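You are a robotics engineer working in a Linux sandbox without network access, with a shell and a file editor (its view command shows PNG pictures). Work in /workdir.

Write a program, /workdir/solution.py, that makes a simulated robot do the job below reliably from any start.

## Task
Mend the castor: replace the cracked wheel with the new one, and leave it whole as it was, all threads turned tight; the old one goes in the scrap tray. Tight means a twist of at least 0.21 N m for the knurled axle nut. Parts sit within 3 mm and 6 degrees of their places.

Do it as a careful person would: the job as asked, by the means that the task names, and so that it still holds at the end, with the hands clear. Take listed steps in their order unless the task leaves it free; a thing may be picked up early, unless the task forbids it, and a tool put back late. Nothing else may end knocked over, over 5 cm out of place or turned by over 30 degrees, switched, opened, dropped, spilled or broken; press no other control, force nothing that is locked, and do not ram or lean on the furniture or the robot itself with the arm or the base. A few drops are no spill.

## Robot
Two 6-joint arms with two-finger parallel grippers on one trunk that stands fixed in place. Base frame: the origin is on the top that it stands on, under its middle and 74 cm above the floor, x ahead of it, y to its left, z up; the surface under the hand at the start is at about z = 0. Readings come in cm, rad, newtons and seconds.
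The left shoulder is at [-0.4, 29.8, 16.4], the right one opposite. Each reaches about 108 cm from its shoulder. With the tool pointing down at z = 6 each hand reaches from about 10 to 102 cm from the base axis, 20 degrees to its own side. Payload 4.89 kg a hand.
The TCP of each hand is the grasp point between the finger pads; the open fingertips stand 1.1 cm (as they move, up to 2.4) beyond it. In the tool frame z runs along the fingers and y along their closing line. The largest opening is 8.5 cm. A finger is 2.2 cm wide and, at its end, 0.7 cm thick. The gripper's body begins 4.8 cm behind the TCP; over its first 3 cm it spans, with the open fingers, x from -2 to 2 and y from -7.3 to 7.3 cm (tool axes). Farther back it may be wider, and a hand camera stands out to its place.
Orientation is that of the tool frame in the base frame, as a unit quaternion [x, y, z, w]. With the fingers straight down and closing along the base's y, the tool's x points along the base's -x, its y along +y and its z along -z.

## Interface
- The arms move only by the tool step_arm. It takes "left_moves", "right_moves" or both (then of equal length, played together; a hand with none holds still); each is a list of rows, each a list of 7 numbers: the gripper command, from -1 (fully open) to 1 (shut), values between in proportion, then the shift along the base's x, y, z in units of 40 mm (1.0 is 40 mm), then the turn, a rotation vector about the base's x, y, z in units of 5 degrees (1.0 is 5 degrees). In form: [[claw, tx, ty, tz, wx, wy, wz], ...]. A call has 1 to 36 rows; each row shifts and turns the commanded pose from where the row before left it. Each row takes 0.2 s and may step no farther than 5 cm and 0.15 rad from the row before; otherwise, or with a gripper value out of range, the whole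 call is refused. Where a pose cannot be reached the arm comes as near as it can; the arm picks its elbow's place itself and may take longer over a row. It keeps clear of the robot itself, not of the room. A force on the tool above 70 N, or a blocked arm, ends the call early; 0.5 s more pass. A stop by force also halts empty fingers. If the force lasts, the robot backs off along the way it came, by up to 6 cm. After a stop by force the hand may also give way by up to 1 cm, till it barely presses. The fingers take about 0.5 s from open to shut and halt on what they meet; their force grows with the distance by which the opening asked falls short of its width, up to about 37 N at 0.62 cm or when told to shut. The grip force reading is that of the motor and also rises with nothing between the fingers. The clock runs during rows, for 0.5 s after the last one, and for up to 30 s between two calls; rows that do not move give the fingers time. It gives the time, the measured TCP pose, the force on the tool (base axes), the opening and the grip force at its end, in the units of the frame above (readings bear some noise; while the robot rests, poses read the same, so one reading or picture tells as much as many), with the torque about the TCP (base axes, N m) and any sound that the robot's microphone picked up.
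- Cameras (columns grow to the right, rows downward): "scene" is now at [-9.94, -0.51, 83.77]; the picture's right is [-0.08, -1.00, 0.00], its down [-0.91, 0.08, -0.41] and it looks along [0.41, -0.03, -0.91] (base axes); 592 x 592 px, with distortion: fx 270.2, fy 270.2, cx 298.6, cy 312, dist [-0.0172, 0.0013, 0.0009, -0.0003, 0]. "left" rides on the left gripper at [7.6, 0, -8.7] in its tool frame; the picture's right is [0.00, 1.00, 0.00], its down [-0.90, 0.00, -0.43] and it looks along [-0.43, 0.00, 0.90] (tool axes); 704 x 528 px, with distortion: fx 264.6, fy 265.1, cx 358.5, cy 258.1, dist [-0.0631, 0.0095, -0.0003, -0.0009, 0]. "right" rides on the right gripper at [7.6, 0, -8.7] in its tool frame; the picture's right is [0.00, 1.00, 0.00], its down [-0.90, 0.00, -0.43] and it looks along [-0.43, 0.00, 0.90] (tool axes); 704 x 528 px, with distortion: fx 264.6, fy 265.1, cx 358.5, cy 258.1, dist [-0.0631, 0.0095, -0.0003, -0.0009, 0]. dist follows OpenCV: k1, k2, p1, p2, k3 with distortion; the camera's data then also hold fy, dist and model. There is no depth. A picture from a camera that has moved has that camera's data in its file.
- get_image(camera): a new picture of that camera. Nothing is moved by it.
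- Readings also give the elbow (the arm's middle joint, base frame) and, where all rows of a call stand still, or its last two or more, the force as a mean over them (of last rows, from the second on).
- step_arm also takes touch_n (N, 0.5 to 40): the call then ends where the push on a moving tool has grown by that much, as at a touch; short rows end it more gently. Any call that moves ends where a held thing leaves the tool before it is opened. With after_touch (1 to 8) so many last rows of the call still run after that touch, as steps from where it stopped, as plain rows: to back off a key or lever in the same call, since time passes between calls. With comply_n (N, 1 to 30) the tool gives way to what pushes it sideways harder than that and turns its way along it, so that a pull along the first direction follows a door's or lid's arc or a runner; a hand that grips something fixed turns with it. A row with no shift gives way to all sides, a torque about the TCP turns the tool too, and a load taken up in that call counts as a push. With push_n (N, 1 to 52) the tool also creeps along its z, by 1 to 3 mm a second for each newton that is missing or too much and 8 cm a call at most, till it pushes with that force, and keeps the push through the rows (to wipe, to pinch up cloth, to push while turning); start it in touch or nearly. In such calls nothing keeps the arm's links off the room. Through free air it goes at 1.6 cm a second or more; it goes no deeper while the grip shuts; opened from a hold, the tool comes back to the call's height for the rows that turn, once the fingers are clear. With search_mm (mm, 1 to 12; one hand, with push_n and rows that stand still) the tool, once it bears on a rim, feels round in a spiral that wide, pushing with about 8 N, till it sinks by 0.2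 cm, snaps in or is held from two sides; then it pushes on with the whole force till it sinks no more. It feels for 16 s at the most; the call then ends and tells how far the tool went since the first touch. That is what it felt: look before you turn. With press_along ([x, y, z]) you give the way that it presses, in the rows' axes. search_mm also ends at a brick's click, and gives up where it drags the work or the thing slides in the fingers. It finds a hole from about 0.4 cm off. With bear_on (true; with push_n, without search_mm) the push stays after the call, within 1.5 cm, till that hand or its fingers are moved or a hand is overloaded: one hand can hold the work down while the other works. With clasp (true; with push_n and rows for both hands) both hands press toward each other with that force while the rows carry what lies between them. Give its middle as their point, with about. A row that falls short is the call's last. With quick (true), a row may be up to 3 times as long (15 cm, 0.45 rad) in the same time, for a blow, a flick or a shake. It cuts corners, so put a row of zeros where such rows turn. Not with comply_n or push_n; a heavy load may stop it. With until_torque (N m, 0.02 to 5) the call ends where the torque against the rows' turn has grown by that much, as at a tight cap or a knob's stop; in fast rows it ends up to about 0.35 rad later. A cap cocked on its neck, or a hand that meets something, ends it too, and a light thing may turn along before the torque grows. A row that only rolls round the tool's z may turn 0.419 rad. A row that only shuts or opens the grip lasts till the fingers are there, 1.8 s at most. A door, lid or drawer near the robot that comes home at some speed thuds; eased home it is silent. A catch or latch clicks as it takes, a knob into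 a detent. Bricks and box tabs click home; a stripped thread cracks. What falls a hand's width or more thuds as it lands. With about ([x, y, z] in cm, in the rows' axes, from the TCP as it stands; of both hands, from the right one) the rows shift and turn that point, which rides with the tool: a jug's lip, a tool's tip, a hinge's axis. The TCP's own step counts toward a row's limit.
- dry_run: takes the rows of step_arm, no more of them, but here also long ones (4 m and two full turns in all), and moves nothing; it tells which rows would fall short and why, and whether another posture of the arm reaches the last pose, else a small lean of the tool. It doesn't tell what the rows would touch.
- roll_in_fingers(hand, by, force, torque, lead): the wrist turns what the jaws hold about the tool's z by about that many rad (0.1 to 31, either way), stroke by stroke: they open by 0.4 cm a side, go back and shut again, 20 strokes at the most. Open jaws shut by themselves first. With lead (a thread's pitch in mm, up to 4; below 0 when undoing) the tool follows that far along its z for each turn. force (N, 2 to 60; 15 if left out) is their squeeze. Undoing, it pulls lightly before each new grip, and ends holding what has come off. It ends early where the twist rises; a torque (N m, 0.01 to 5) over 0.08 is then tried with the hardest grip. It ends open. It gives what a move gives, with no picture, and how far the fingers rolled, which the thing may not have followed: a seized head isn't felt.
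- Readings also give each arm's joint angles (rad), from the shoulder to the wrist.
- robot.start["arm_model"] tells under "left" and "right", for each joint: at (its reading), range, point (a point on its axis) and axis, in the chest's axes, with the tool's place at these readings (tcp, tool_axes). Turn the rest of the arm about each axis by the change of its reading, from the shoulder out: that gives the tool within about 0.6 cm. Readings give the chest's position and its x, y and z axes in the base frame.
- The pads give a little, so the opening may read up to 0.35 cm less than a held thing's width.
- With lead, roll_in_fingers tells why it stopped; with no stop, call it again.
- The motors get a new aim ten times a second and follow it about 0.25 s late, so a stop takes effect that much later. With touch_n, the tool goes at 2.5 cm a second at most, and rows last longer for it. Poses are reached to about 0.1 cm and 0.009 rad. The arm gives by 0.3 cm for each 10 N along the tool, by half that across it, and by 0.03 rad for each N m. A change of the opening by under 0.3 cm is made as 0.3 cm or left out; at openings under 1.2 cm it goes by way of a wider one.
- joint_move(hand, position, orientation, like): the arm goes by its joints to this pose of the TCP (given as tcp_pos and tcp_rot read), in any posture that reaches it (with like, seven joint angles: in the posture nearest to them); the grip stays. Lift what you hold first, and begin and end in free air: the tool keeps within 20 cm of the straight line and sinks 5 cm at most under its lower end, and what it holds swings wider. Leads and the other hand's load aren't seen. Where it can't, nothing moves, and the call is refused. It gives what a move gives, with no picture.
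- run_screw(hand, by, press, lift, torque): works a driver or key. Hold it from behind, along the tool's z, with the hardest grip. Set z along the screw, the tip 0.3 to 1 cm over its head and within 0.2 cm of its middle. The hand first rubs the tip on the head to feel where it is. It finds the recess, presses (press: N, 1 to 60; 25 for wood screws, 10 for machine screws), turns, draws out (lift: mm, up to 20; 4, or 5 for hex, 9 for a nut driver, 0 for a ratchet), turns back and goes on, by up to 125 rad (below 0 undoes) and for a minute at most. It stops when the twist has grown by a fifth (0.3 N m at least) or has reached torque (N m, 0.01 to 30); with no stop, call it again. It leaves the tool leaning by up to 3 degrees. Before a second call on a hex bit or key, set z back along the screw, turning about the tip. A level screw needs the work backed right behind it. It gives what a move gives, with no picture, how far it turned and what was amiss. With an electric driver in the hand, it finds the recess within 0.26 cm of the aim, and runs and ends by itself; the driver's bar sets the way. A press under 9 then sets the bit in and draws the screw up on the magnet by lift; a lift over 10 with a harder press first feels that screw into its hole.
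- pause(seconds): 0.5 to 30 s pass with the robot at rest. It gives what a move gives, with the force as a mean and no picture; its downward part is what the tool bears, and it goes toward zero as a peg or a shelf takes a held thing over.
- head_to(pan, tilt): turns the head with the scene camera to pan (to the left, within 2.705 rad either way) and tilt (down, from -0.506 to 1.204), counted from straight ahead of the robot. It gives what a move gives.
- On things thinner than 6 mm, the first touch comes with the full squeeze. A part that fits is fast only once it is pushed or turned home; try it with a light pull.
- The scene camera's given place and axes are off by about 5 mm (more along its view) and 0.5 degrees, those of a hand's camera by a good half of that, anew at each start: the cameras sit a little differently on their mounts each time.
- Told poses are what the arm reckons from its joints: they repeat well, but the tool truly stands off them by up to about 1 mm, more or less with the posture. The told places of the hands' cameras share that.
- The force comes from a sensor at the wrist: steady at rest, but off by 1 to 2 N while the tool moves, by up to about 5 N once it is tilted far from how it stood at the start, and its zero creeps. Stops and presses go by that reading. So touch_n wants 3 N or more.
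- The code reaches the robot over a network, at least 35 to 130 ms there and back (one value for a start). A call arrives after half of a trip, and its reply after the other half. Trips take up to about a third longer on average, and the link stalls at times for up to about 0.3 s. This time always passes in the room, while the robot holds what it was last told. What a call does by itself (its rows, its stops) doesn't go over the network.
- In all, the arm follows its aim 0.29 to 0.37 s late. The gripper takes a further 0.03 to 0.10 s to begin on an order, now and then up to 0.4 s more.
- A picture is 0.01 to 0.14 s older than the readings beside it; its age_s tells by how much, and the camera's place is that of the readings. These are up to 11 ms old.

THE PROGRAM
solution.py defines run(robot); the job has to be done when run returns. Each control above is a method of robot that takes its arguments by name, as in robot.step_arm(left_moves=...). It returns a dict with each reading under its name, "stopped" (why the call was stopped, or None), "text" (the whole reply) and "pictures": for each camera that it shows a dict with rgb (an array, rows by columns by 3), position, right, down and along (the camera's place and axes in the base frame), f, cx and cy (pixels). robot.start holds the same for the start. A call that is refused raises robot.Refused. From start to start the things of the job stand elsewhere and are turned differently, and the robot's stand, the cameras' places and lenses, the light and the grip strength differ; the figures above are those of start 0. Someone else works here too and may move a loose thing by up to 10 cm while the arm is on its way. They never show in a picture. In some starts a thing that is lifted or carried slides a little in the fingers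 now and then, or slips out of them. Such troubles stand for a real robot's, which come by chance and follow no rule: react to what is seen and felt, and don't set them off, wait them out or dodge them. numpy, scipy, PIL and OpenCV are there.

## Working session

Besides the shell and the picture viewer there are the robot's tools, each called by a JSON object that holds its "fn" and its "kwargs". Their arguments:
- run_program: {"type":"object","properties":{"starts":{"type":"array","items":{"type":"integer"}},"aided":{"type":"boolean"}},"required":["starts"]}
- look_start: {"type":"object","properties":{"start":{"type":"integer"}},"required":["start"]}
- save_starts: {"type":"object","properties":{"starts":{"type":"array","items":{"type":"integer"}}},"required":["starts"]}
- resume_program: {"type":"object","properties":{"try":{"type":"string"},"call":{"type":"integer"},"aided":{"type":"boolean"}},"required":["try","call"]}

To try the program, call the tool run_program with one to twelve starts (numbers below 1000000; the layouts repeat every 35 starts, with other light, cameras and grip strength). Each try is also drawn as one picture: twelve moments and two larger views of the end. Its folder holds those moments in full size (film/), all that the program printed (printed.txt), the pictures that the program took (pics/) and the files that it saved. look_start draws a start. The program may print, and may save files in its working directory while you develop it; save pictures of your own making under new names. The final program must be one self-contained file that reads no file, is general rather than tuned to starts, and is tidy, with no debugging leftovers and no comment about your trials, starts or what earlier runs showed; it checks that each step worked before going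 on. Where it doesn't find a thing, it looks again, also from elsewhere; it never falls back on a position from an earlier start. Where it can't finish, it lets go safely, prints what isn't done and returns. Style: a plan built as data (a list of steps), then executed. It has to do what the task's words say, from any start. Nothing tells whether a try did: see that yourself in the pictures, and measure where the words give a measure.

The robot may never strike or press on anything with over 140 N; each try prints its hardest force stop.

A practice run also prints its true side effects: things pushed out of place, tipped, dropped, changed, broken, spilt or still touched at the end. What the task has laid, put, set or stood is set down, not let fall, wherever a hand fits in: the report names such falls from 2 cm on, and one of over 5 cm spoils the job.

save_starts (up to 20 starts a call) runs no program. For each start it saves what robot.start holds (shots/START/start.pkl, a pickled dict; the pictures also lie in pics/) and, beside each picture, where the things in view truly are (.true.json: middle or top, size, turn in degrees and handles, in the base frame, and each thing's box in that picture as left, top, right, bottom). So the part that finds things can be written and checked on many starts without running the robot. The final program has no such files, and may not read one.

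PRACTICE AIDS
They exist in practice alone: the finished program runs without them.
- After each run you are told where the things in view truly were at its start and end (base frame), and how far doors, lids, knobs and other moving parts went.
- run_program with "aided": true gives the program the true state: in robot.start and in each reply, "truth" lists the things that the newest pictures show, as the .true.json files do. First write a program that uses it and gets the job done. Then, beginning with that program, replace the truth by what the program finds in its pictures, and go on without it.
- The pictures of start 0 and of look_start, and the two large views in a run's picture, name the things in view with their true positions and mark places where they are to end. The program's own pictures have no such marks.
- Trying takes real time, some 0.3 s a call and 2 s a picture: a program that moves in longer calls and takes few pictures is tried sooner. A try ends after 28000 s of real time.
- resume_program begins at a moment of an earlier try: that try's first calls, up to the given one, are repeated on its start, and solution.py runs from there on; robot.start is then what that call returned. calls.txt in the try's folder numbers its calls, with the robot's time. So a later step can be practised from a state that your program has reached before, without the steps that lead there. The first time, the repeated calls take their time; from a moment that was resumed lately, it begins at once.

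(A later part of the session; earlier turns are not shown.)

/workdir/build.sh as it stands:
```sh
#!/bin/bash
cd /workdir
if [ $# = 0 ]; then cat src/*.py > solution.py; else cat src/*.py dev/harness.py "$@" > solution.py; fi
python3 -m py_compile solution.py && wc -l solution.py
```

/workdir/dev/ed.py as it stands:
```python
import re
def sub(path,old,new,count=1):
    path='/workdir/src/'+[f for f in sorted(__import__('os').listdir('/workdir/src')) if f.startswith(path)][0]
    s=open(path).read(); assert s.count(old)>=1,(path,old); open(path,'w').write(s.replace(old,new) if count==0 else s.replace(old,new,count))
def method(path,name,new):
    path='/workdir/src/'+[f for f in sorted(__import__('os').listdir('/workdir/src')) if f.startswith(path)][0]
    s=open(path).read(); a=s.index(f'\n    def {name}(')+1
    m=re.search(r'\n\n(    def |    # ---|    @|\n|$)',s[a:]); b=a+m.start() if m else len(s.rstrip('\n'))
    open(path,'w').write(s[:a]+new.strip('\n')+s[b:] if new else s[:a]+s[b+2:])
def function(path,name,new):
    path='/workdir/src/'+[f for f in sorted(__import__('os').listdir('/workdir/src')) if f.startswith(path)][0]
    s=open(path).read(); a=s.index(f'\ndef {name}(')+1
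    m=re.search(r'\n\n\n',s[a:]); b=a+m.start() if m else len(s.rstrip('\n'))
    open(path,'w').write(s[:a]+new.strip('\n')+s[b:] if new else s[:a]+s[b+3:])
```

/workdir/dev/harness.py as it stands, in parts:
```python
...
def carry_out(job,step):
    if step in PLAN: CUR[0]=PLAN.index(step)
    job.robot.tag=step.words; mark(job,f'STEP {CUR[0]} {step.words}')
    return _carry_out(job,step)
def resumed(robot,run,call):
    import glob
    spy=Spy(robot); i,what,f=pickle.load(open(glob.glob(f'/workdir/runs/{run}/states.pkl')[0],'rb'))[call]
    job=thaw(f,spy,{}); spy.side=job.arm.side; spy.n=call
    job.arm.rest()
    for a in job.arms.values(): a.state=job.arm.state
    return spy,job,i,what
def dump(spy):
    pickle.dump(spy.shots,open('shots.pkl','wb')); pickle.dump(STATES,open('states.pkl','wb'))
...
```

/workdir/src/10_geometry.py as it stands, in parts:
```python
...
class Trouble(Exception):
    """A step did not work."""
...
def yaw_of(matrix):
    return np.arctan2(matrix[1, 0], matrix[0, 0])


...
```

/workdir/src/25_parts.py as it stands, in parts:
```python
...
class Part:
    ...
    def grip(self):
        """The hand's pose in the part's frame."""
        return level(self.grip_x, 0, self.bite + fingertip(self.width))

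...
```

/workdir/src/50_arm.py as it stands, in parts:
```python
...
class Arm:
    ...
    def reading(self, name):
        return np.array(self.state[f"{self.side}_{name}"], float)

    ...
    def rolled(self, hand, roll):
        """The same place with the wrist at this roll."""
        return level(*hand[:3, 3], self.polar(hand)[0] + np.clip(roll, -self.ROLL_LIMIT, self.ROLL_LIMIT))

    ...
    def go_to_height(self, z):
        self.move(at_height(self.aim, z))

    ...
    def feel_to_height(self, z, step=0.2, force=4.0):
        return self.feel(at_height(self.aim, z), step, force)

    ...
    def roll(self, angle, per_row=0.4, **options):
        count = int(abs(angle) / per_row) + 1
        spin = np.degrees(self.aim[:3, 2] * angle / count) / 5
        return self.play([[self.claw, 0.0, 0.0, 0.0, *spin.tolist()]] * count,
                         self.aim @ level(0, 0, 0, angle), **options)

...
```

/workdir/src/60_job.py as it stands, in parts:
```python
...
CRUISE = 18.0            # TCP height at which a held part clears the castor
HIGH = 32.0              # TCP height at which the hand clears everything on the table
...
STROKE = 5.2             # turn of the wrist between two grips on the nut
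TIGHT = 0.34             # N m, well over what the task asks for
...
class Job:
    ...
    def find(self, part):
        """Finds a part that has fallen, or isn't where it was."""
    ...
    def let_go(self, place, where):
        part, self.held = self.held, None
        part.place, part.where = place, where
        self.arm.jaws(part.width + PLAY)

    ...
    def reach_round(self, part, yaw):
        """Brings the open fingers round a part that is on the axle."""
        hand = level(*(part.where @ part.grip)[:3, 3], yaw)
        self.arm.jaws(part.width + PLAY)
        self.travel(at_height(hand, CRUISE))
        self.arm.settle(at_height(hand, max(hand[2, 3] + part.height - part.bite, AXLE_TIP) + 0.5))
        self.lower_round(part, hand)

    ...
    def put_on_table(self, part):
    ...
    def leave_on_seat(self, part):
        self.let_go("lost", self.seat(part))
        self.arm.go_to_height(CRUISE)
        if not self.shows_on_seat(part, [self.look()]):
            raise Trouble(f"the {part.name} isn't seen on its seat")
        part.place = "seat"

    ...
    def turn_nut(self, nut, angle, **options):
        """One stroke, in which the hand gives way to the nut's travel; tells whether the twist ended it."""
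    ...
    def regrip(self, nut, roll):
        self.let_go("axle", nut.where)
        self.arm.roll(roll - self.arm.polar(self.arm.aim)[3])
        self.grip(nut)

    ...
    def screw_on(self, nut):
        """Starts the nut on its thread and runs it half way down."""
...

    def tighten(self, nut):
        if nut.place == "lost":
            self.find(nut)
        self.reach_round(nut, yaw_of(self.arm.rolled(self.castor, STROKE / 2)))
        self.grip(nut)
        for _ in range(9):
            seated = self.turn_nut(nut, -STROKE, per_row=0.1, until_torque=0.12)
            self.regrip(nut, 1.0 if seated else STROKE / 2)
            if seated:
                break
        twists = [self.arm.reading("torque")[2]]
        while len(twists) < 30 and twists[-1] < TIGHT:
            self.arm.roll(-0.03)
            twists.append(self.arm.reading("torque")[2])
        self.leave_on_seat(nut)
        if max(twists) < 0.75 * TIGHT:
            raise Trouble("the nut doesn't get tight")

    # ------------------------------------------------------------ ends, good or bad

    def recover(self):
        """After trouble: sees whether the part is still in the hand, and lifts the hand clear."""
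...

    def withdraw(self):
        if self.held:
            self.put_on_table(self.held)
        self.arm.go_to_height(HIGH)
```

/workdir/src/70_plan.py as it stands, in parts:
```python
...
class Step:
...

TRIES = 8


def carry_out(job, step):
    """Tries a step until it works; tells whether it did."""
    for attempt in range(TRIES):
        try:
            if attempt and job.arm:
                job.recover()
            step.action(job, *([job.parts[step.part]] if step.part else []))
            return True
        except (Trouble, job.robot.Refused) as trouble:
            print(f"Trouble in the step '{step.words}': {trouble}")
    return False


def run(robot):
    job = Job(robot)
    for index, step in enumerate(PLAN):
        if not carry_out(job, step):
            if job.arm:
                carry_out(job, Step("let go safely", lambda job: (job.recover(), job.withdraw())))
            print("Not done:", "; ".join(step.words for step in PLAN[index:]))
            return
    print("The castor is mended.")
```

```bash
cd /workdir && ls runs; tail -n 90 runs/021_start26/log.txt | cut -c1-220; grep -n "aws_fit(part)" src/60_job.py
```

```text
003_start26
004_start0
005_start0
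006_start0
007_start0
008_start0
009_start16
010_start0
011_start0
012_start0
013_start0
014_start0
015_start0
015_start16
015_start7
016_start0
016_start1
016_start16
016_start26
016_start3
016_start7
017_start3
018_start0
018_start26
018_start7
019_start26
020_start26
021_start26
     align [26.77  14.096 15.127] yaw 2.062 tilt 0.008 agree 0.80 change [ 0.01   0.015 -0.233] [-0.002 -0.009  0.   ]
     in hand [-0.044  0.007 -0.257] [-0.002 -0.003  0.   ]
     TRUTH knurled axle nut [26.8, 14.1, 16.0] yaw 82.0 tilt 0 [15.1, 16.8]
  #535 t716 l1  [26.83, 14.12, 15.98] y2.062 t0.006 F [-0.9, -0.5, 0.6] Tz 0.01 o 2.84  
  #536 t717 l1  [26.81, 14.12, 15.61] y2.062 t0.006 F [-0.6, -0.4, 1.0] Tz 0.0 o 2.84  
  #537 t718 l1  [26.83, 14.12, 15.39] y2.062 t0.006 F [-0.8, -0.6, 0.8] Tz 0.01 o 2.84  
  #538 t719 l1  [26.79, 14.13, 14.99] y2.062 t0.004 F [-0.9, -0.8, 0.8] Tz -0.02 o 2.84  
  #539 t720 l1  [26.78, 14.13, 14.98] y2.062 t0.004 F [-0.9, -0.6, 0.9] Tz -0.01 o 2.84  
  #540 t721 l7 {'touch_n': 6} [26.84, 14.15, 14.36] y2.062 t0.004 F [-1.0, 0.9, 1.1] Tz -0.01 o 2.84 the force on the tool changed by as much 
  #541 t722 l1  [26.83, 14.15, 14.4] y2.062 t0.004 F [-0.8, 0.2, 0.7] Tz 0.0 o 2.84  
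  #542 t723 l1  [26.82, 14.16, 14.27] y2.062 t0.004 F [-0.7, -0.1, 0.7] Tz 0.0 o 2.84  
  #543 t727 l14 {'until_torque': 0.15} [26.81, 14.14, 14.19] y-3.132 t0.002 F [0.2, 0.1, -1.4] Tz 0.05 o 2.84  
  #544 t728 l1  [26.81, 14.14, 14.19] y-3.132 t0.002 F [0.0, -0.3, -1.4] Tz 0.02 o 2.84  
  #545 t729 l7 {'touch_n': 5} [26.81, 14.14, 14.19] y-3.132 t0.003 F [-0.8, 0.0, 1.0] Tz 0.02 o 2.84 the force on the tool changed by as much 
  #546 t730 l1  [26.81, 14.14, 14.19] y-3.132 t0.002 F [-0.3, -0.2, 1.7] Tz 0.03 o 2.84  
  #547 t731 l2  [26.81, 14.14, 14.19] y-3.140 t0.002 F [-0.8, -0.3, 1.9] Tz 0.03 o 4.28  
  #548 t734 l14  [26.83, 14.15, 14.18] y2.067 t0.004 F [-0.9, -0.4, 1.6] Tz 0.01 o 4.28  
  #549 t736 l2  [26.85, 14.17, 14.2] y2.067 t0.004 F [0.3, 0.3, 2.6] Tz 0.02 o 2.95  
  #550 t737 l1  [26.85, 14.17, 14.2] y2.067 t0.004 F [0.4, 0.6, 2.2] Tz 0.01 o 2.95  
  #551 t740 l14 {'until_torque': 0.15} [26.83, 14.16, 14.09] y-3.138 t0.000 F [-0.9, 0.2, 1.4] Tz 0.03 o 2.95  
  #552 t741 l1  [26.83, 14.16, 14.09] y-3.136 t0.000 F [-0.8, 0.2, 1.5] Tz -0.02 o 2.95  
  #553 t742 l2  [26.83, 14.16, 14.09] y-3.136 t0.000 F [-1.0, -0.1, 1.4] Tz 0.0 o 4.28  
  #554 t746 l13  [26.85, 14.18, 14.07] y2.062 t0.002 F [-0.7, -0.2, 1.6] Tz 0.0 o 4.28  
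  #555 t747 l2  [26.85, 14.17, 14.08] y2.062 t0.002 F [-0.6, -0.2, 2.1] Tz -0.01 o 3.01  
  #556 t748 l1  [26.85, 14.17, 14.08] y2.062 t0.002 F [-0.6, -0.2, 1.7] Tz 0.0 o 3.01  
  #557 t752 l14 {'until_torque': 0.15} [26.85, 14.14, 13.97] y-3.138 t0.003 F [-0.8, -0.1, 1.8] Tz 0.04 o 3.01  
  #558 t753 l1  [26.85, 14.14, 13.97] y-3.138 t0.003 F [-0.7, -0.1, 1.8] Tz 0.0 o 3.01  
  #559 t754 l2  [26.85, 14.14, 13.96] y-3.138 t0.003 F [-0.7, -0.4, 1.7] Tz 0.01 o 4.28  
  #560 t757 l14  [26.87, 14.15, 13.94] y2.062 t0.002 F [-0.8, -0.7, 1.7] Tz -0.01 o 4.28  
  #561 t759 l2  [26.86, 14.15, 13.96] y2.062 t0.002 F [-1.2, 0.0, 2.7] Tz 0.03 o 2.92  
  #562 t760 l1  [26.86, 14.15, 13.96] y2.062 t0.002 F [-1.2, -0.4, 2.6] Tz 0.03 o 2.92  
  #563 t763 l14 {'until_torque': 0.15} [26.84, 14.14, 13.86] y-3.134 t0.004 F [-1.0, -0.6, 1.7] Tz 0.04 o 2.92  
  #564 t764 l1  [26.84, 14.14, 13.86] y-3.134 t0.004 F [-1.0, -0.4, 1.9] Tz 0.01 o 2.92  
  #565 t765 l2  [26.84, 14.14, 13.86] y-3.134 t0.004 F [-0.8, -0.8, 1.9] Tz 0.0 o 4.25  
STATE STEP 18 tighten the nut after call 565
  #566 t766 l2  [26.84, 14.14, 13.86] y-3.134 t0.004 F [-0.7, -0.9, 1.8] Tz 0.01 o 4.25  
  #567 t767 l2  [26.83, 14.14, 17.99] y-3.134 t0.007 F [-0.9, -0.3, 1.4] Tz -0.02 o 4.25  
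  #568 t775 l36  [26.83, 14.15, 17.97] y1.317 t0.002 F [-0.7, -0.1, 1.5] Tz 0.01 o 4.25  
  #569 t777 l6  [26.83, 14.15, 18.02] y2.062 t0.002 F [-0.9, -0.4, 1.4] Tz 0.01 o 4.25  
  #570 t778 l1  [26.82, 14.19, 16.28] y2.062 t0.002 F [-1.0, -0.5, 1.8] Tz 0.03 o 4.25  
  #571 t779 l1  [26.81, 14.19, 15.97] y2.062 t0.002 F [-1.0, -0.5, 2.1] Tz 0.01 o 4.25  
  #572 t780 l1  [26.78, 14.18, 15.63] y2.062 t0.002 F [-0.9, -0.6, 2.3] Tz 0.0 o 4.25  
  #573 t780 l1  [26.82, 14.13, 15.44] y2.062 t0.002 F [-0.7, -0.5, 2.0] Tz 0.02 o 4.25  
  #574 t782 l6 {'touch_n': 4.0} [26.89, 14.13, 13.72] y2.062 t0.002 F [-1.1, -0.4, 1.7] Tz 0.01 o 4.25  
  #575 t784 l2  [26.89, 14.12, 13.73] y2.062 t0.002 F [-1.7, -0.6, 2.0] Tz 0.0 o 2.84  
  #576 t785 l1  [26.89, 14.12, 13.73] y2.062 t0.002 F [-1.9, -0.1, 4.3] Tz 0.02 o 2.84  
  #577 t792 l36 {'until_torque': 0.12} [26.87, 14.19, 13.67] y-1.469 t0.006 F [-1.0, 3.9, 2.2] Tz 0.05 o 2.84  
  #578 t796 l17 {'until_torque': 0.12} [26.91, 14.15, 13.64] y-3.134 t0.006 F [2.9, 0.4, 1.9] Tz 0.06 o 2.84  
  #579 t797 l1  [26.91, 14.15, 13.64] y-3.134 t0.006 F [3.1, 0.2, 1.9] Tz 0.05 o 2.84  
  #580 t799 l2  [26.83, 14.13, 13.61] y-3.134 t0.006 F [-1.0, -0.2, 1.9] Tz 0.02 o 4.28  
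  #581 t802 l14  [26.85, 14.14, 13.58] y2.067 t0.006 F [-0.7, 0.1, 1.8] Tz -0.01 o 4.28  
  #582 t804 l2  [26.85, 14.14, 13.6] y2.065 t0.002 F [-1.1, 0.0, 2.3] Tz 0.01 o 2.95  
  #583 t804 l1  [26.85, 14.13, 13.6] y2.065 t0.002 F [-1.1, 0.0, 2.4] Tz 0.0 o 2.95  
  #584 t812 l36 {'until_torque': 0.12} [26.85, 14.14, 13.52] y-1.463 t0.006 F [-0.8, -0.7, 1.9] Tz -0.02 o 2.95  
  #585 t817 l17 {'until_torque': 0.12} [26.84, 14.15, 13.49] y-3.134 t0.002 F [0.5, -1.4, 1.2] Tz -0.01 o 2.95  
  #586 t818 l1  [26.84, 14.15, 13.49] y-3.134 t0.002 F [-0.5, -0.4, 1.8] Tz -0.01 o 2.95  
  #587 t820 l2  [26.83, 14.15, 13.47] y-3.134 t0.002 F [-0.7, -0.1, 1.4] Tz 0.01 o 4.25  
  #588 t824 l14  [26.84, 14.16, 13.5] y2.068 t0.004 F [-1.0, -0.1, 2.0] Tz 0.0 o 4.25  
  #589 t825 l2  [26.84, 14.15, 13.52] y2.067 t0.004 F [-1.4, -0.1, 2.1] Tz 0.0 o 3.01  
  #590 t826 l1  [26.84, 14.15, 13.52] y2.067 t0.004 F [-1.8, 0.3, 5.1] Tz -0.01 o 3.01  
  #591 t835 l36 {'until_torque': 0.12} [26.87, 14.15, 13.45] y-1.463 t0.003 F [-0.3, -0.8, 1.8] Tz 0.04 o 3.01  
  #592 t839 l17 {'until_torque': 0.12} [26.86, 14.15, 13.41] y-3.132 t0.004 F [-0.6, -0.2, 2.4] Tz 0.03 o 3.01  
  #593 t840 l1  [26.86, 14.15, 13.41] y-3.134 t0.004 F [-0.1, -0.8, 2.0] Tz 0.03 o 3.01  
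  #594 t841 l2  [26.86, 14.15, 13.41] y-3.134 t0.004 F [-0.7, -0.3, 2.0] Tz 0.0 o 4.28  
  #595 t844 l14  [26.87, 14.16, 13.36] y2.064 t0.002 F [-1.0, 0.0, 1.8] Tz 0.01 o 4.28  
  #596 t846 l2  [26.87, 14.16, 13.37] y2.064 t0.002 F [-1.2, -0.3, 2.0] Tz 0.04 o 2.95  
  #597 t847 l1  [26.87, 14.16, 13.37] y2.064 t0.002 F [-0.9, -0.2, 2.1] Tz 0.05 o 2.95  
  #598 t852 l36 {'until_torque': 0.12} [26.86, 14.15, 13.33] y-0.108 t0.003 F [-0.8, 0.1, 2.2] Tz -0.07 o 2.88 the torque grew by the amount asked; the 
  #599 t853 l2  [26.86, 14.15, 13.32] y-0.108 t0.003 F [-0.7, 0.3, 2.0] Tz -0.01 o 4.28  
  #600 t854 l2  [26.87, 14.14, 13.31] y0.464 t0.003 F [-0.4, -0.1, 1.8] Tz -0.02 o 4.28  
  #601 t856 l2  [26.86, 14.15, 13.32] y0.468 t0.003 F [-1.6, 1.1, 3.6] Tz 0.23 o 2.92  
  #602 t856 l1  [26.87, 14.15, 13.32] y0.452 t0.003 F [0.0, -0.6, 2.2] Tz 0.52 o 2.92  
  #603 t858 l2  [26.87, 14.15, 13.32] y0.433 t0.003 F [-1.0, 0.1, 2.2] Tz -0.01 o 4.25  
  #604 t859 l2  [26.83, 14.16, 18.01] y0.433 t0.002 F [-0.8, 0.0, 1.3] Tz -0.03 o 4.25  
  #606 image left (shot 9)
     align [26.846 14.143 10.64 ] yaw -0.786 tilt 0.000 agree 0.81 change [0.001 0.002 0.01 ] [ 0.  0. -0.]
     colours 1.00
     TRUTH knurled axle nut [26.9, 14.1, 11.4] yaw 32.0 tilt 0 [10.6, 12.2]
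STATE STEP 19 lift the hand clear after call 606
  #607 t862 l4  [26.78, 14.18, 32.02] y0.433 t0.002 F [-0.6, -0.1, 1.9] Tz 0.01 o 4.25  
     TRUTH new wheel [26.8, 14.1, 4.3] yaw 64.0 tilt 0 [2.9, 5.7]
     TRUTH outer wheel [26.9, 14.1, 7.7] yaw 135.0 tilt 0 [6.2, 9.1]
     TRUTH thread guard [26.9, 14.1, 8.8] yaw 176.0 tilt 0 [8.3, 9.3]
     TRUTH fork plate [29.5, 11.4, 10.2] yaw -135.0 tilt 0 [9.4, 11.0]
     TRUTH thick washer [26.9, 14.2, 10.4] yaw 137.0 tilt 0 [10.1, 10.6]
     TRUTH knurled axle nut [26.9, 14.1, 11.4] yaw 32.0 tilt 0 [10.6, 12.2]
     TRUTH cracked wheel [55.8, 34.1, 1.8] yaw -140.0 tilt 0 [0.4, 3.2]
     TRUTH scrap tray [55.5, 34.3, 0.4] yaw -135.0 tilt None None
     TRUTH leaflet [52.1, -1.1, 13.3] yaw -130.0 tilt 0 [0.0, 26.5]
     TRUTH brake block [27.7, 13.3, 6.0] yaw -135.0 tilt 0 [4.9, 7.0]
271:        if not self.jaws_fit(part):
302:        if share < FAINT or not self.jaws_fit(part):
```

```bash
cd /workdir && cat runs/021_start26/printed.txt | tail -20; ls runs/021_start26; cat shots/0/pics/*scene*.true.json 2>/dev/null | head -80
```

```text
calls.txt
film
film.png
log.txt
pics
printed.txt
shots.pkl
solution.py
states.pkl
{"time_s": 0.0, "things": [{"name": "new wheel", "centre": [55.9, -29.0, 1.4], "size": [10.0, 10.0, 2.8], "yaw": -50.0, "tilt": 0, "foot_top_z": [0.0, 2.8], "box": [344, 227, 370, 249]}, {"name": "brake block", "centre": [29.1, -14.7, 6.0], "size": [4.2, 11.5, 2.0], "yaw": -45.0, "tilt": 0, "foot_top_z": [4.9, 7.0]}, {"name": "outer wheel", "centre": [28.3, -15.6, 7.7], "size": [10.0, 10.0, 2.8], "yaw": -45.0, "tilt": 0, "foot_top_z": [6.2, 9.1], "box": [319, 283, 351, 312]}, {"name": "thread guard", "centre": [28.3, -15.6, 8.8], "size": [4.8, 4.6, 1.0], "yaw": -45.0, "tilt": 0, "foot_top_z": [8.3, 9.3], "box":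 [327, 291, 343, 303]}, {"name": "fork plate", "centre": [31.0, -12.8, 10.2], "size": [3.6, 11.3, 1.6], "yaw": -45.0, "tilt": 0, "foot_top_z": [9.4, 11.0], "box": [308, 273, 344, 301]}, {"name": "thick washer", "centre": [28.3, -15.6, 10.4], "size": [2.7, 2.6, 0.5], "yaw": -45.0, "tilt": 0, "foot_top_z": [10.1, 10.6]}, {"name": "knurled axle nut", "centre": [28.3, -15.6, 11.4], "size": [3.0, 2.9, 1.6], "yaw": -45.0, "tilt": 0, "foot_top_z": [10.6, 12.2], "box": [332, 286, 341, 297]}, {"name": "cracked wheel", "centre": [28.3, -15.6, 4.3], "size": [10.0, 10.0, 2.8], "yaw": -45.0, "tilt": 0, "foot_top_z": [2.9, 5.7], "box": [318, 299, 348, 316]}, {"name": "scrap tray", "top": [8.1, 13.1, 0.4], "size": [15.2, 15.2], "yaw": -45.0}, {"name": "leaflet", "centre": [50.8, 2.6, 13.3], "size": [42.0, 19.3, 26.5], "yaw": -48.0, "tilt": 0, "foot_top_z": [0.0, 26.5], "box": [198, 157, 332, 309]}]}
```

```bash
cd /workdir && for r in 016_start0 016_start1 016_start16 016_start26 016_start3 016_start7 017_start3 018_start0 018_start7 018_start26; do echo "== $r"; grep -n -B3 "held thing\|left the tool\|leaves\|slipped\|out of the fingers" runs/$r/log.txt 2>/dev/null | cut -c1-230 | head -24; grep -h "Trouble" runs/$r/printed.txt | cut -c1-200; done
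```

```text
== 016_start0
106-  #88 t156 r1  [28.22, -15.54, 13.95] y3.074 t0.003 F [0.0, 0.8, 0.3] Tz 0.0 o 2.83  
107-  #89 t158 r7 {'touch_n': 5} [28.22, -15.53, 14.65] y3.074 t0.003 F [0.1, 0.5, -0.5] Tz -0.01 o 2.83  
108-  #90 t159 r1 {'touch_n': 15} [28.21, -15.53, 14.97] y3.074 t0.003 F [0.5, 0.0, -0.3] Tz 0.01 o 2.83  
109:  #91 t160 r1  [28.17, -15.56, 17.9] y3.074 t0.000 F [0.0, 0.2, 0.6] Tz -0.01 o 0.0 the held thing left the tool; the comman 
110:>>> Trouble in the step 'take off the nut': stopped in row 1 (right hand): the held thing left the tool; the commanded pose is now the measured one
Trouble in the step 'take off the nut': stopped in row 1 (right hand): the held thing left the tool; the commanded pose is now the
Trouble in the step 'fit the new wheel': the hand can't get at the new wheel
Trouble in the step 'fit the new wheel': the hand can't get at the new wheel
Trouble in the step 'fit the new wheel': the hand can't get at the new wheel
Trouble in the step 'fit the new wheel': the hand can't get at the new wheel
Trouble in the step 'fit the new wheel': the hand can't get at the new wheel
Trouble in the step 'fit the new wheel': the hand can't get at the new wheel
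Trouble in the step 'fit the new wheel': the hand can't get at the new wheel
Trouble in the step 'fit the new wheel': the hand can't get at the new wheel
Trouble in the step 'let go safely': the arm fell short of its aim
Trouble in the step 'let go safely': the arm fell short of its aim
Trouble in the step 'let go safely': the arm fell short of its aim
Trouble in the step 'let go safely': the arm fell short of its aim
Trouble in the step 'let go safely': the arm fell short of its aim
Trouble in the step 'let go safely': the arm fell short of its aim
Trouble in the step 'let go safely': the arm fell short of its aim
Trouble in the step 'let go safely': the arm fell short of its aim
== 016_start1
Trouble in the step 'take off the brake block': the brake block didn't come to stand where it should
Trouble in the step 'take off the brake block': the brake block didn't come to stand where it should
Trouble in the step 'take off the brake block': the brake block didn't come to stand where it should
Trouble in the step 'take off the brake block': the brake block didn't come to stand where it should
Trouble in the step 'take off the brake block': the brake block didn't come to stand where it should
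Trouble in the step 'take off the brake block': the brake block didn't come to stand where it should
Trouble in the step 'take off the brake block': the brake block didn't come to stand where it should
Trouble in the step 'take off the brake block': the brake block didn't come to stand where it should
Trouble in the step 'let go safely': the brake block didn't come to stand where it should
Trouble in the step 'let go safely': the brake block didn't come to stand where it should
Trouble in the step 'let go safely': the brake block didn't come to stand where it should
Trouble in the step 'let go safely': the brake block didn't come to stand where it should
Trouble in the step 'let go safely': the brake block didn't come to stand where it should
Trouble in the step 'let go safely': the brake block didn't come to stand where it should
Trouble in the step 'let go safely': the brake block didn't come to stand where it should
Trouble in the step 'let go safely': the brake block didn't come to stand where it should
== 016_start16
Trouble in the step 'fit the new wheel': the hand can't get at the new wheel
Trouble in the step 'fit the new wheel': the hand can't get at the new wheel
Trouble in the step 'fit the new wheel': the hand can't get at the new wheel
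Trouble in the step 'fit the new wheel': the hand can't get at the new wheel
Trouble in the step 'fit the new wheel': the hand can't get at the new wheel
Trouble in the step 'fit the new wheel': the hand can't get at the new wheel
Trouble in the step 'fit the new wheel': the hand can't get at the new wheel
Trouble in the step 'fit the new wheel': the hand can't get at the new wheel
== 016_start26
Trouble in the step 'fit the new wheel': the hand can't get at the new wheel
Trouble in the step 'fit the new wheel': the hand can't get at the new wheel
Trouble in the step 'fit the new wheel': the hand can't get at the new wheel
Trouble in the step 'fit the new wheel': the hand can't get at the new wheel
Trouble in the step 'fit the new wheel': the hand can't get at the new wheel
Trouble in the step 'fit the new wheel': the hand can't get at the new wheel
Trouble in the step 'fit the new wheel': the hand can't get at the new wheel
Trouble in the step 'fit the new wheel': the hand can't get at the new wheel
== 016_start3
Trouble in the step 'fit the brake block': the brake block didn't go down the axle
Trouble in the step 'fit the brake block': the brake block didn't go down the axle
Trouble in the step 'fit the brake block': the brake block didn't go down the axle
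Trouble in the step 'fit the brake block': the brake block didn't go down the axle
Trouble in the step 'fit the brake block': the brake block didn't go down the axle
Trouble in the step 'fit the brake block': the brake block didn't go down the axle
Trouble in the step 'fit the brake block': the brake block didn't go down the axle
Trouble in the step 'fit the brake block': the brake block didn't go down the axle
== 016_start7
262-     in hand [-0.037 -0.005 -0.021] [-0.007  0.003  0.   ]
263-     TRUTH outer wheel [7.0, -18.0, 15.0] yaw -134.0 tilt 0 [13.6, 16.5]
264-  #196 image left (shot 27)
265:  #197 t289 l3  [7.04, -18.04, 9.86] y-0.778 t0.004 F [0.0, 0.0, 0.1] Tz 0.01 o 0.0 the held thing left the tool; the comman 
266:>>> Trouble in the step 'take off the outer wheel': stopped in row 3 (left hand): the held thing left the tool; the commanded pose is now the measured one
Trouble in the step 'take off the outer wheel': stopped in row 3 (left hand): the held thing left the tool; the commanded pose is 
Trouble in the step 'fit the brake block': the brake block didn't go down the axle
Trouble in the step 'fit the brake block': the brake block didn't go down the axle
Trouble in the step 'fit the brake block': the brake block didn't go down the axle
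Trouble in the step 'fit the brake block': the brake block has slid in the fingers
Trouble in the step 'fit the brake block': the brake block didn't go down the axle
Trouble in the step 'fit the brake block': the brake block didn't go down the axle
Trouble in the step 'fit the brake block': the brake block didn't go down the axle
Trouble in the step 'fit the brake block': the brake block didn't go down the axle
== 017_start3
== 018_start0
107-  #89 t153 r1  [28.17, -15.55, 14.03] y3.068 t0.004 F [-0.2, 0.3, 0.4] Tz -0.01 o 2.89  
108-  #90 t155 r7 {'touch_n': 5} [28.14, -15.54, 14.78] y3.068 t0.004 F [0.2, 0.6, -0.3] Tz 0.0 o 2.89  
109-  #91 t156 r1 {'touch_n': 15} [28.16, -15.54, 15.05] y3.068 t0.004 F [-0.3, 0.8, -0.8] Tz -0.01 o 2.89  
110:  #92 t157 r1  [28.13, -15.52, 18.03] y3.068 t0.002 F [-0.2, 0.7, 0.2] Tz 0.0 o 0.0 the held thing left the tool; the comman 
111:>>> Trouble in the step 'take off the nut': stopped in row 1 (right hand): the held thing left the tool; the commanded pose is now the measured one
--
536-     in hand [-7.133 -0.001 -0.024] [-0.009 -0.006 -3.141]
537-     TRUTH brake block [62.4, -28.7, 16.3] yaw -45.0 tilt 0 [15.3, 17.3]
538-  #381 image right (shot 59)
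539:  #383 t550 r4  [54.97, -42.05, 17.98] y-2.362 t0.004 F [0.6, 0.2, 0.0] Tz 0.0 o 3.12 the held thing left the tool; the comman ['heard: thud']
540:>>> Trouble in the step 'fit the brake block': stopped in row 4 (right hand): the held thing left the tool; the commanded pose is now the measured one
Trouble in the step 'take off the nut': stopped in row 1 (right hand): the held thing left the tool; the commanded pose is now the
Trouble in the step 'fit the new wheel': the new wheel has moved
Trouble in the step 'fit the brake block': stopped in row 4 (right hand): the held thing left the tool; the commanded pose is now 
Trouble in the step 'fit the washer': the washer isn't seen where it was put
Trouble in the step 'fit the washer': the washer isn't seen where it was put
Trouble in the step 'fit the washer': the hand can't get at the washer
Trouble in the step 'fit the washer': the hand can't get at the washer
Trouble in the step 'fit the washer': the hand can't get at the washer
Trouble in the step 'fit the washer': the hand can't get at the washer
Trouble in the step 'fit the washer': the hand can't get at the washer
Trouble in the step 'fit the washer': the hand can't get at the washer
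== 018_start7
145-     align [26.776 14.09  15.5  ] yaw 0.790 tilt 0.004 agree 0.95 change [-0.136 -0.001  0.   ] [ 0. -0.  0.]
146-     in hand [-0.144 -0.007 -0.033] [ 0. -0.  0.]
147-     TRUTH thick washer [26.8, 14.2, 15.6] yaw -135.0 tilt 0 [15.3, 15.9]
148:  #122 t198 l22  [33.99, 26.57, 17.94] y-0.330 t0.004 F [-0.2, 0.0, -0.2] Tz -0.01 o 0.0 the held thing left the tool; the comman ['heard: thud']
149:>>> Trouble in the step 'take off the washer': stopped in row 16 (left hand): the held thing left the tool; the commanded pose is now the measured one
--
472-  #341 t491 l1  [21.0, -8.02, 4.66] y-0.786 t0.004 F [-0.7, -0.3, -0.2] Tz -0.02 o 5.47  
473-  #342 t493 l7 {'touch_n': 4.0} [20.98, -8.02, 2.65] y-0.786 t0.004 F [-0.6, 0.5, 0.2] Tz -0.01 o 5.47  
474-  #343 t495 l2  [20.98, -8.02, 2.66] y-0.786 t0.006 F [-0.5, 0.1, 0.2] Tz -0.01 o 4.22  
475:  #344 t497 l6 {'touch_n': 12} [20.99, -8.03, 5.71] y-0.786 t0.004 F [-0.3, -0.3, -1.0] Tz -0.02 o 0.3 the held thing left the tool; the comman 
476:>>> Trouble in the step 'fit the brake block': stopped in row 6 (left hand): the held thing left the tool; the commanded pose is now the measured one
Trouble in the step 'take off the washer': stopped in row 16 (left hand): the held thing left the tool; the commanded pose is now 
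Trouble in the step 'fit the brake block': stopped in row 6 (left hand): the held thing left the tool; the commanded pose is now t
Trouble in the step 'fit the washer': the washer has slid in the fingers
Trouble in the step 'fit the washer': the washer isn't seen where it was put
Trouble in the step 'fit the washer': the hand can't get at the washer
Trouble in the step 'fit the washer': the hand can't get at the washer
Trouble in the step 'fit the washer': the hand can't get at the washer
Trouble in the step 'fit the washer': the hand can't get at the washer
Trouble in the step 'fit the washer': the hand can't get at the washer
Trouble in the step 'fit the washer': the hand can't get at the washer
== 018_start26
Trouble in the step 'fit the outer wheel': the outer wheel has moved
Trouble in the step 'fit the washer': the washer isn't seen where it was put
Trouble in the step 'fit the washer': the hand can't get at the washer
Trouble in the step 'fit the washer': the hand can't get at the washer
Trouble in the step 'fit the washer': the hand can't get at the washer
Trouble in the step 'fit the washer': the hand can't get at the washer
Trouble in the step 'fit the washer': the hand can't get at the washer
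Trouble in the step 'fit the washer': the hand can't get at the washer
Trouble in the step 'fit the washer': the hand can't get at the washer
```

```bash
cd /workdir && cat > /tmp/e.py <<'EOF'
import sys; sys.path.insert(0,'dev')
from ed import *
method('60','tighten','''
    def tighten(self, nut):
        if nut.place == "lost":
            self.find(nut)
            if nut.place != "seat":
                self.screw_on(nut)
        self.reach_round(nut, yaw_of(self.arm.rolled(self.castor, STROKE / 2)))
        self.grip(nut)
        for _ in range(9):
            seated = self.turn_nut(nut, -STROKE, per_row=0.1, until_torque=0.12)
            self.regrip(nut, 1.0 if seated else STROKE / 2)
            if seated:
                break
        twists = [0.0]
        while len(twists) < 40 and twists[-1] < TIGHT:
            self.arm.roll(-0.02)
            twists.append(self.arm.reading("torque")[2])
        self.leave_on_seat(nut)
        if max(twists) < 0.75 * TIGHT:
            raise Trouble("the nut doesn't get tight")
''')
method('60','withdraw','''
    def withdraw(self):
        self.arm.go_to_height(HIGH)

    def put_down(self):
        if self.held:
            self.put_on_table(self.held)

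    def lower_and_open(self):
        if self.held:
            self.arm.feel_to_height(0, step=0.5)
            self.let_go("lost", self.arm.hand @ self.in_hand)
            self.arm.go_to_height(CRUISE)
''')
sub('70','''TRIES = 8
''','''GIVING_UP = [
    Step("lift the hand off the work", Job.recover),
    Step("put what is in the hand on the table", Job.put_down),
    Step("let go where the hand is", Job.lower_and_open),
]

TRIES = 8
''')
sub('70','''            if job.arm:
                carry_out(job, Step("let go safely", lambda job: (job.recover(), job.withdraw())))
''','''            for last_step in GIVING_UP if job.arm else []:
                carry_out(job, last_step)
''')
sub('70','except (Trouble, job.robot.Refused) as trouble','except (Trouble, ValueError, job.robot.Refused) as trouble')
EOF
python3 /tmp/e.py && cat > dev/r.py <<'EOF'
def run(robot):
    spy,job,i,what=resumed(robot,'021_start26',606)
    nut=job.parts['nut']
    job.reach_round(nut, yaw_of(job.arm.rolled(job.castor, 0)))
    job.grip(nut)
    for k in range(25):
        job.arm.roll(0.008)
    dump(spy)
EOF
./build.sh dev/r.py; grep -n "STATE" runs/021_start26/log.txt | tail -4; tail -3 runs/021_start26/calls.txt; head -3 runs/021_start26/calls.txt; grep -n -A8 "STEP 4" runs/018_start26/log.txt | cut -c1-200 | head -30; sed -n 45,70p runs/018_start26/log.txt | cut -c1-200
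```

```text
1608 solution.py
1:STATE STEP 16 fit the washer after call 479
62:STATE STEP 17 screw on the nut after call 512
141:STATE STEP 18 tighten the nut after call 565
185:STATE STEP 19 lift the hand clear after call 606
605 859.8 s pause
606 859.9 s get_image
607 861.5 s step_arm
1 1.1 s pause
2 1.1 s get_image
3 2.3 s pause
40:STATE STEP 4 take off the nut after call 22
41-  #23 t37 l2  [27.01, 14.18, 17.88] y-2.873 t0.004 F [-0.4, 0.3, 0.5] Tz 0.02 o 4.32  
42-  #24 t38 l2  [26.79, 14.27, 17.94] y-3.138 t0.004 F [0.0, 0.2, 0.2] Tz 0.02 o 4.32  
43-  #25 t39 l1  [26.74, 14.23, 15.82] y-3.138 t0.006 F [-0.6, 0.3, 0.6] Tz 0.01 o 4.32  
44-  #26 t40 l1  [26.86, 14.25, 15.47] y-3.138 t0.004 F [-0.7, 0.2, 0.8] Tz 0.01 o 4.32  
45-  #27 t40 l1  [26.84, 14.25, 15.18] y-3.138 t0.004 F [-0.2, 0.2, 0.8] Tz -0.01 o 4.32  
46-  #28 t41 l1  [26.83, 14.19, 14.99] y-3.138 t0.006 F [-0.2, 0.3, 0.6] Tz 0.01 o 4.32  
47-  #29 t43 l6 {'touch_n': 4.0} [26.85, 14.16, 13.27] y-3.138 t0.004 F [-0.2, 0.3, 0.7] Tz 0.02 o 4.32  
48-  #30 t45 l2  [26.85, 14.15, 13.29] y-3.136 t0.006 F [-0.3, 0.4, 1.3] Tz 0.01 o 2.95  
  #27 t40 l1  [26.84, 14.25, 15.18] y-3.138 t0.004 F [-0.2, 0.2, 0.8] Tz -0.01 o 4.32  
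  #28 t41 l1  [26.83, 14.19, 14.99] y-3.138 t0.006 F [-0.2, 0.3, 0.6] Tz 0.01 o 4.32  
  #29 t43 l6 {'touch_n': 4.0} [26.85, 14.16, 13.27] y-3.138 t0.004 F [-0.2, 0.3, 0.7] Tz 0.02 o 4.32  
  #30 t45 l2  [26.85, 14.15, 13.29] y-3.136 t0.006 F [-0.3, 0.4, 1.3] Tz 0.01 o 2.95  
  #31 t46 l1  [26.85, 14.15, 13.29] y-3.136 t0.006 F [-0.3, 0.1, 0.8] Tz 0.04 o 2.95  
  #32 t50 l14  [26.88, 14.16, 13.38] y2.062 t0.004 F [-1.5, 0.6, 3.6] Tz -0.02 o 2.88  
  #33 t50 l1  [26.87, 14.16, 13.38] y2.065 t0.004 F [0.8, -0.9, 0.6] Tz 0.04 o 2.88  
  #34 t52 l7 {'touch_n': 5} [26.88, 14.16, 13.38] y2.062 t0.004 F [-0.2, -0.6, -0.6] Tz 0.0 o 2.88 the force on the tool changed by as much 
  #35 t53 l1  [26.87, 14.16, 13.38] y2.062 t0.002 F [1.0, -0.5, -0.4] Tz 0.04 o 2.88  
  #36 t54 l2  [26.87, 14.16, 13.38] y2.062 t0.004 F [-0.2, 0.0, 0.4] Tz 0.0 o 4.28  
  #37 t57 l13  [26.87, 14.15, 13.34] y-3.138 t0.007 F [-0.3, 0.6, 0.4] Tz 0.02 o 4.28  
  #38 t58 l2  [26.86, 14.15, 13.34] y-3.140 t0.004 F [-0.7, 1.6, 1.1] Tz 0.01 o 2.95  
  #39 t60 l1  [26.86, 14.15, 13.34] y-3.140 t0.004 F [0.1, 0.0, -2.2] Tz 0.06 o 2.95  
  #40 t64 l14  [26.86, 14.14, 13.45] y2.062 t0.006 F [0.1, 0.7, -0.1] Tz -0.02 o 2.95  
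  #41 t64 l1  [26.86, 14.14, 13.45] y2.062 t0.006 F [-0.1, 0.4, 0.2] Tz 0.04 o 2.95  
  #42 t66 l7 {'touch_n': 5} [26.86, 14.14, 13.45] y2.059 t0.006 F [-0.5, 1.2, 0.3] Tz 0.04 o 2.95 the force on the tool changed by as much 
  #43 t67 l1  [26.87, 14.14, 13.45] y2.059 t0.006 F [-0.6, 1.1, 2.9] Tz 0.0 o 2.95  
  #44 t69 l2  [26.87, 14.14, 13.45] y2.059 t0.006 F [-0.2, 0.4, 0.3] Tz 0.01 o 4.28  
  #45 t72 l14  [26.84, 14.15, 13.36] y-3.140 t0.002 F [-0.9, 0.1, 0.0] Tz 0.02 o 4.28  
  #46 t74 l2  [26.84, 14.15, 13.36] y-3.140 t0.002 F [-0.4, 0.2, 0.0] Tz -0.01 o 3.01  
  #47 t76 l1  [26.84, 14.15, 13.36] y-3.140 t0.002 F [-0.3, 0.0, -0.4] Tz 0.0 o 3.01  
  #48 t79 l14  [26.85, 14.16, 13.46] y2.062 t0.004 F [-0.2, 0.1, 0.0] Tz -0.01 o 3.01  
  #49 t80 l1  [26.85, 14.16, 13.46] y2.062 t0.004 F [-0.4, 0.0, -0.1] Tz 0.04 o 3.01  
  #50 t81 l7 {'touch_n': 5} [26.85, 14.16, 13.46] y2.062 t0.004 F [-0.7, 0.4, 0.4] Tz 0.03 o 3.01 the force on the tool changed by as much 
  #51 t82 l1  [26.85, 14.16, 13.46] y2.062 t0.004 F [0.3, 0.0, -2.6] Tz 0.04 o 3.01  
  #52 t84 l2  [26.85, 14.16, 13.45] y2.062 t0.004 F [-0.2, 0.4, 0.2] Tz 0.02 o 4.28  
```

{"fn": "resume_program", "kwargs": {"try": "021_start26", "call": 606, "aided": true}}

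```text
start 26: the program ran to its end; ended at 898 s after 34 calls; force stops 0; side effects: castor nut is still touched; picture: runs/022_start26/film.png
truly, at the start (base frame, cm): new wheel middle [10.8, -8.2, 1.4], turned -118.0 degrees; brake block middle [27.7, 13.3, 6.0], turned -135.0 degrees; outer wheel middle [26.9, 14.1, 7.7], turned -135.0 degrees; thread guard middle [26.9, 14.1, 8.8], turned -135.0 degrees; fork plate middle [29.6, 11.4, 10.2], turned -135.0 degrees; thick washer middle [26.9, 14.1, 10.4], turned -135.0 degrees; knurled axle nut middle [26.9, 14.1, 11.4], turned -135.0 degrees; cracked wheel middle [26.9, 14.1, 4.3], turned -135.0 degrees; scrap tray top [55.5, 34.3, 0.4], turned -135.0 degrees; leaflet middle [52.1, -1.1, 13.3], turned -130.0 degrees; scrap tray middle [55.5, 34.3, 2.0], turned -135.0 degrees
truly, at the end (base frame, cm): new wheel middle [26.8, 14.1, 4.3], turned 64.0 degrees; outer wheel middle [26.9, 14.1, 7.7], turned 135.0 degrees; thread guard middle [26.9, 14.1, 8.8], turned 176.0 degrees; fork plate middle [29.6, 11.4, 10.2], turned -135.0 degrees; thick washer middle [26.8, 14.1, 10.4], turned 137.0 degrees; knurled axle nut middle [26.9, 14.1, 11.4], turned 104.0 degrees; cracked wheel middle [55.8, 34.1, 1.8], turned -140.0 degrees; scrap tray top [55.5, 34.3, 0.4], turned -135.0 degrees; leaflet middle [52.1, -1.1, 13.3], turned -130.0 degrees; scrap tray middle [55.5, 34.3, 2.0], turned -135.0 degrees
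```

```bash
cd /workdir && cut -c1-150 runs/022_start26/log.txt | tail -28; cat > dev/r.py <<'EOF'
def run(robot):
    spy,job,i,what=resumed(robot,'018_start26',22)
    nut=job.parts['nut']
    job.reach_round(nut, yaw_of(job.arm.rolled(job.castor, 0)))
    job.grip(nut)
    for k in range(25):
        job.arm.roll(0.008)
    dump(spy)
EOF
./build.sh dev/r.py
```

```text
  #613 t873 l7  [26.86, 14.17, 14.88] y-0.241 t0.004 F [-1.2, 0.0, 2.0] Tz 0.02 o 4.28  
  #614 t875 l6 {'touch_n': 4.0} [26.87, 14.12, 13.24] y-0.239 t0.004 F [-0.8, 0.1, 2.0] Tz 0.02 o 4.28  
  #615 t876 l2  [26.88, 14.13, 13.32] y-0.241 t0.004 F [-0.6, 1.1, 4.6] Tz -0.05 o 2.88  
  #616 t877 l1  [26.88, 14.13, 13.32] y-0.241 t0.004 F [-0.5, 1.1, 4.7] Tz -0.05 o 2.88  
  #617 t878 l1  [26.88, 14.13, 13.32] y-0.231 t0.004 F [-1.3, 0.9, 5.4] Tz -0.05 o 2.88  
  #618 t878 l1  [26.89, 14.13, 13.32] y-0.224 t0.002 F [-1.2, 0.8, 5.4] Tz -0.05 o 2.88  
  #619 t879 l1  [26.89, 14.13, 13.32] y-0.212 t0.002 F [-0.9, 0.7, 5.0] Tz -0.04 o 2.88  
  #620 t880 l1  [26.89, 14.13, 13.32] y-0.206 t0.002 F [-1.2, 0.7, 5.5] Tz -0.05 o 2.88  
  #621 t881 l1  [26.89, 14.13, 13.32] y-0.198 t0.002 F [-0.9, 0.4, 5.2] Tz -0.05 o 2.88  
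  #622 t882 l1  [26.89, 14.13, 13.32] y-0.192 t0.002 F [-0.8, 0.2, 5.0] Tz -0.04 o 2.88  
  #623 t883 l1  [26.89, 14.13, 13.32] y-0.180 t0.002 F [-1.0, 0.7, 5.2] Tz -0.03 o 2.88  
  #624 t884 l1  [26.89, 14.14, 13.32] y-0.172 t0.002 F [-1.1, 0.5, 5.3] Tz -0.03 o 2.88  
  #625 t885 l1  [26.89, 14.14, 13.32] y-0.166 t0.002 F [-1.0, 0.8, 5.3] Tz -0.02 o 2.88  
  #626 t885 l1  [26.89, 14.14, 13.32] y-0.158 t0.002 F [-1.0, 0.1, 5.2] Tz -0.02 o 2.88  
  #627 t886 l1  [26.89, 14.14, 13.32] y-0.152 t0.002 F [-1.5, 0.3, 5.2] Tz -0.02 o 2.88  
  #628 t887 l1  [26.89, 14.14, 13.32] y-0.144 t0.002 F [-1.4, 0.7, 5.5] Tz -0.03 o 2.88  
  #629 t888 l1  [26.89, 14.14, 13.33] y-0.136 t0.002 F [-1.8, 0.5, 5.4] Tz -0.02 o 2.88  
  #630 t889 l1  [26.89, 14.14, 13.33] y-0.124 t0.004 F [-2.1, 0.8, 6.0] Tz -0.03 o 2.88  
  #631 t890 l1  [26.89, 14.14, 13.33] y-0.116 t0.004 F [-1.0, 0.2, 4.9] Tz -0.03 o 2.88  
  #632 t891 l1  [26.89, 14.14, 13.33] y-0.106 t0.004 F [-1.4, 0.2, 5.7] Tz -0.02 o 2.88  
  #633 t892 l1  [26.88, 14.13, 13.32] y-0.100 t0.006 F [-1.1, 0.5, 6.0] Tz -0.03 o 2.88  
  #634 t892 l1  [26.88, 14.13, 13.32] y-0.090 t0.004 F [-1.3, 0.6, 6.4] Tz -0.03 o 2.88  
  #635 t893 l1  [26.88, 14.13, 13.32] y-0.084 t0.004 F [-1.2, 0.7, 5.8] Tz -0.02 o 2.88  
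  #636 t894 l1  [26.88, 14.13, 13.32] y-0.074 t0.006 F [-1.1, 0.4, 5.8] Tz -0.04 o 2.88  
  #637 t895 l1  [26.88, 14.13, 13.32] y-0.068 t0.006 F [-0.5, -0.1, 6.2] Tz -0.04 o 2.88  
  #638 t896 l1  [26.88, 14.13, 13.33] y-0.062 t0.006 F [-0.7, 0.1, 5.8] Tz -0.02 o 2.88  
  #639 t897 l1  [26.88, 14.13, 13.33] y-0.052 t0.004 F [-1.9, 0.7, 6.6] Tz -0.03 o 2.88  
  #640 t898 l1  [26.88, 14.13, 13.33] y-0.044 t0.004 F [-1.8, 0.6, 6.9] Tz -0.02 o 2.88  
1608 solution.py
```

{"fn": "resume_program", "kwargs": {"try": "018_start26", "call": 22, "aided": true}}

```text
start 26: the program ran to its end; ended at 70 s after 34 calls; force stops 0; side effects: castor nut is still touched; picture: runs/023_start26/film.png
truly, at the start (base frame, cm): new wheel middle [10.8, -8.2, 1.4], turned -118.0 degrees; brake block middle [27.7, 13.3, 6.0], turned -135.0 degrees; outer wheel middle [26.9, 14.1, 7.7], turned -135.0 degrees; thread guard middle [26.9, 14.1, 8.8], turned -135.0 degrees; fork plate middle [29.6, 11.4, 10.2], turned -135.0 degrees; thick washer middle [26.9, 14.1, 10.4], turned -135.0 degrees; knurled axle nut middle [26.9, 14.1, 11.4], turned -135.0 degrees; cracked wheel middle [26.9, 14.1, 4.3], turned -135.0 degrees; scrap tray top [55.5, 34.3, 0.4], turned -135.0 degrees; leaflet middle [52.1, -1.1, 13.3], turned -130.0 degrees; scrap tray middle [55.5, 34.3, 2.0], turned -135.0 degrees
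truly, at the end (base frame, cm): new wheel middle [10.8, -8.2, 1.4], turned -118.0 degrees; brake block middle [27.7, 13.3, 6.0], turned -135.0 degrees; outer wheel middle [26.9, 14.1, 7.7], turned -135.0 degrees; thread guard middle [26.9, 14.1, 8.8], turned -135.0 degrees; fork plate middle [29.6, 11.4, 10.2], turned -135.0 degrees; knurled axle nut middle [26.9, 14.1, 11.4], turned -127.0 degrees; cracked wheel middle [26.9, 14.1, 4.3], turned -135.0 degrees; leaflet middle [52.1, -1.1, 13.3], turned -130.0 degrees; scrap tray middle [55.5, 34.3, 2.0], turned -135.0 degrees
```

```bash
cd /workdir && cut -c1-150 runs/023_start26/log.txt | tail -28
```

```text
  #29 t45 l1  [26.84, 14.2, 14.94] y-0.540 t0.003 F [-0.6, 0.2, 0.9] Tz 0.03 o 4.32  
  #30 t47 l6 {'touch_n': 4.0} [26.86, 14.15, 13.28] y-0.540 t0.003 F [-0.6, 0.3, 0.4] Tz 0.01 o 4.32  
  #31 t48 l2  [26.85, 14.14, 13.3] y-0.528 t0.002 F [-0.2, -0.5, 0.3] Tz 0.11 o 2.88  
  #32 t49 l1  [26.85, 14.14, 13.3] y-0.526 t0.002 F [0.0, -0.5, 0.3] Tz 0.1 o 2.88  
  #33 t50 l1  [26.85, 14.14, 13.3] y-0.518 t0.002 F [-0.2, 0.0, 0.6] Tz 0.01 o 2.88  
  #34 t51 l1  [26.85, 14.14, 13.3] y-0.511 t0.002 F [-0.4, 0.0, 0.5] Tz -0.02 o 2.88  
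  #35 t52 l1  [26.85, 14.14, 13.3] y-0.505 t0.002 F [-0.7, 0.0, 0.2] Tz -0.06 o 2.88  
  #36 t52 l1  [26.85, 14.14, 13.29] y-0.499 t0.002 F [-0.4, 0.1, 0.6] Tz -0.03 o 2.88  
  #37 t53 l1  [26.85, 14.14, 13.29] y-0.493 t0.002 F [-0.6, 0.2, 0.3] Tz 0.02 o 2.88  
  #38 t54 l1  [26.85, 14.14, 13.29] y-0.487 t0.004 F [-0.7, -0.6, 0.3] Tz -0.11 o 2.88  
  #39 t55 l1  [26.84, 14.14, 13.29] y-0.472 t0.002 F [-0.4, -0.2, 0.2] Tz 0.05 o 2.84  
  #40 t56 l1  [26.84, 14.14, 13.29] y-0.468 t0.002 F [-0.4, 0.0, 0.2] Tz -0.06 o 2.84  
  #41 t57 l1  [26.84, 14.14, 13.29] y-0.460 t0.002 F [-0.5, 1.1, 1.9] Tz -0.11 o 2.84  
  #42 t58 l1  [26.84, 14.14, 13.29] y-0.452 t0.003 F [-0.6, -0.3, 0.7] Tz -0.12 o 2.84  
  #43 t59 l1  [26.84, 14.14, 13.29] y-0.446 t0.003 F [-0.9, 0.0, 0.6] Tz -0.12 o 2.84  
  #44 t59 l1  [26.84, 14.14, 13.29] y-0.438 t0.003 F [-0.1, 0.7, 1.0] Tz 0.01 o 2.84  
  #45 t60 l1  [26.84, 14.14, 13.29] y-0.427 t0.003 F [0.5, -0.5, 0.5] Tz -0.08 o 2.84  
  #46 t61 l1  [26.84, 14.14, 13.29] y-0.421 t0.002 F [-0.5, 0.1, 0.5] Tz -0.09 o 2.84  
  #47 t62 l1  [26.84, 14.14, 13.29] y-0.413 t0.002 F [-1.0, 0.8, 1.3] Tz -0.01 o 2.84  
  #48 t63 l1  [26.84, 14.14, 13.29] y-0.403 t0.002 F [-0.3, 0.7, 0.7] Tz -0.06 o 2.84  
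  #49 t64 l1  [26.84, 14.14, 13.29] y-0.394 t0.002 F [-0.4, 1.0, 1.1] Tz -0.07 o 2.84  
  #50 t65 l1  [26.84, 14.14, 13.29] y-0.387 t0.002 F [0.0, 0.1, 0.6] Tz -0.03 o 2.84  
  #51 t66 l1  [26.84, 14.14, 13.29] y-0.378 t0.003 F [-0.9, 0.5, 0.5] Tz -0.1 o 2.84  
  #52 t66 l1  [26.84, 14.14, 13.29] y-0.372 t0.003 F [-0.3, 0.7, 0.6] Tz -0.04 o 2.84  
  #53 t67 l1  [26.84, 14.14, 13.29] y-0.362 t0.003 F [-0.2, 0.1, 0.8] Tz -0.06 o 2.84  
  #54 t68 l1  [26.84, 14.14, 13.29] y-0.354 t0.003 F [-0.7, 0.5, 1.1] Tz -0.03 o 2.84  
  #55 t69 l1  [26.84, 14.14, 13.29] y-0.348 t0.003 F [-1.4, 0.2, 1.4] Tz -0.08 o 2.84  
  #56 t70 l1  [26.84, 14.14, 13.29] y-0.338 t0.003 F [-1.4, 0.7, 1.8] Tz -0.09 o 2.84  
```

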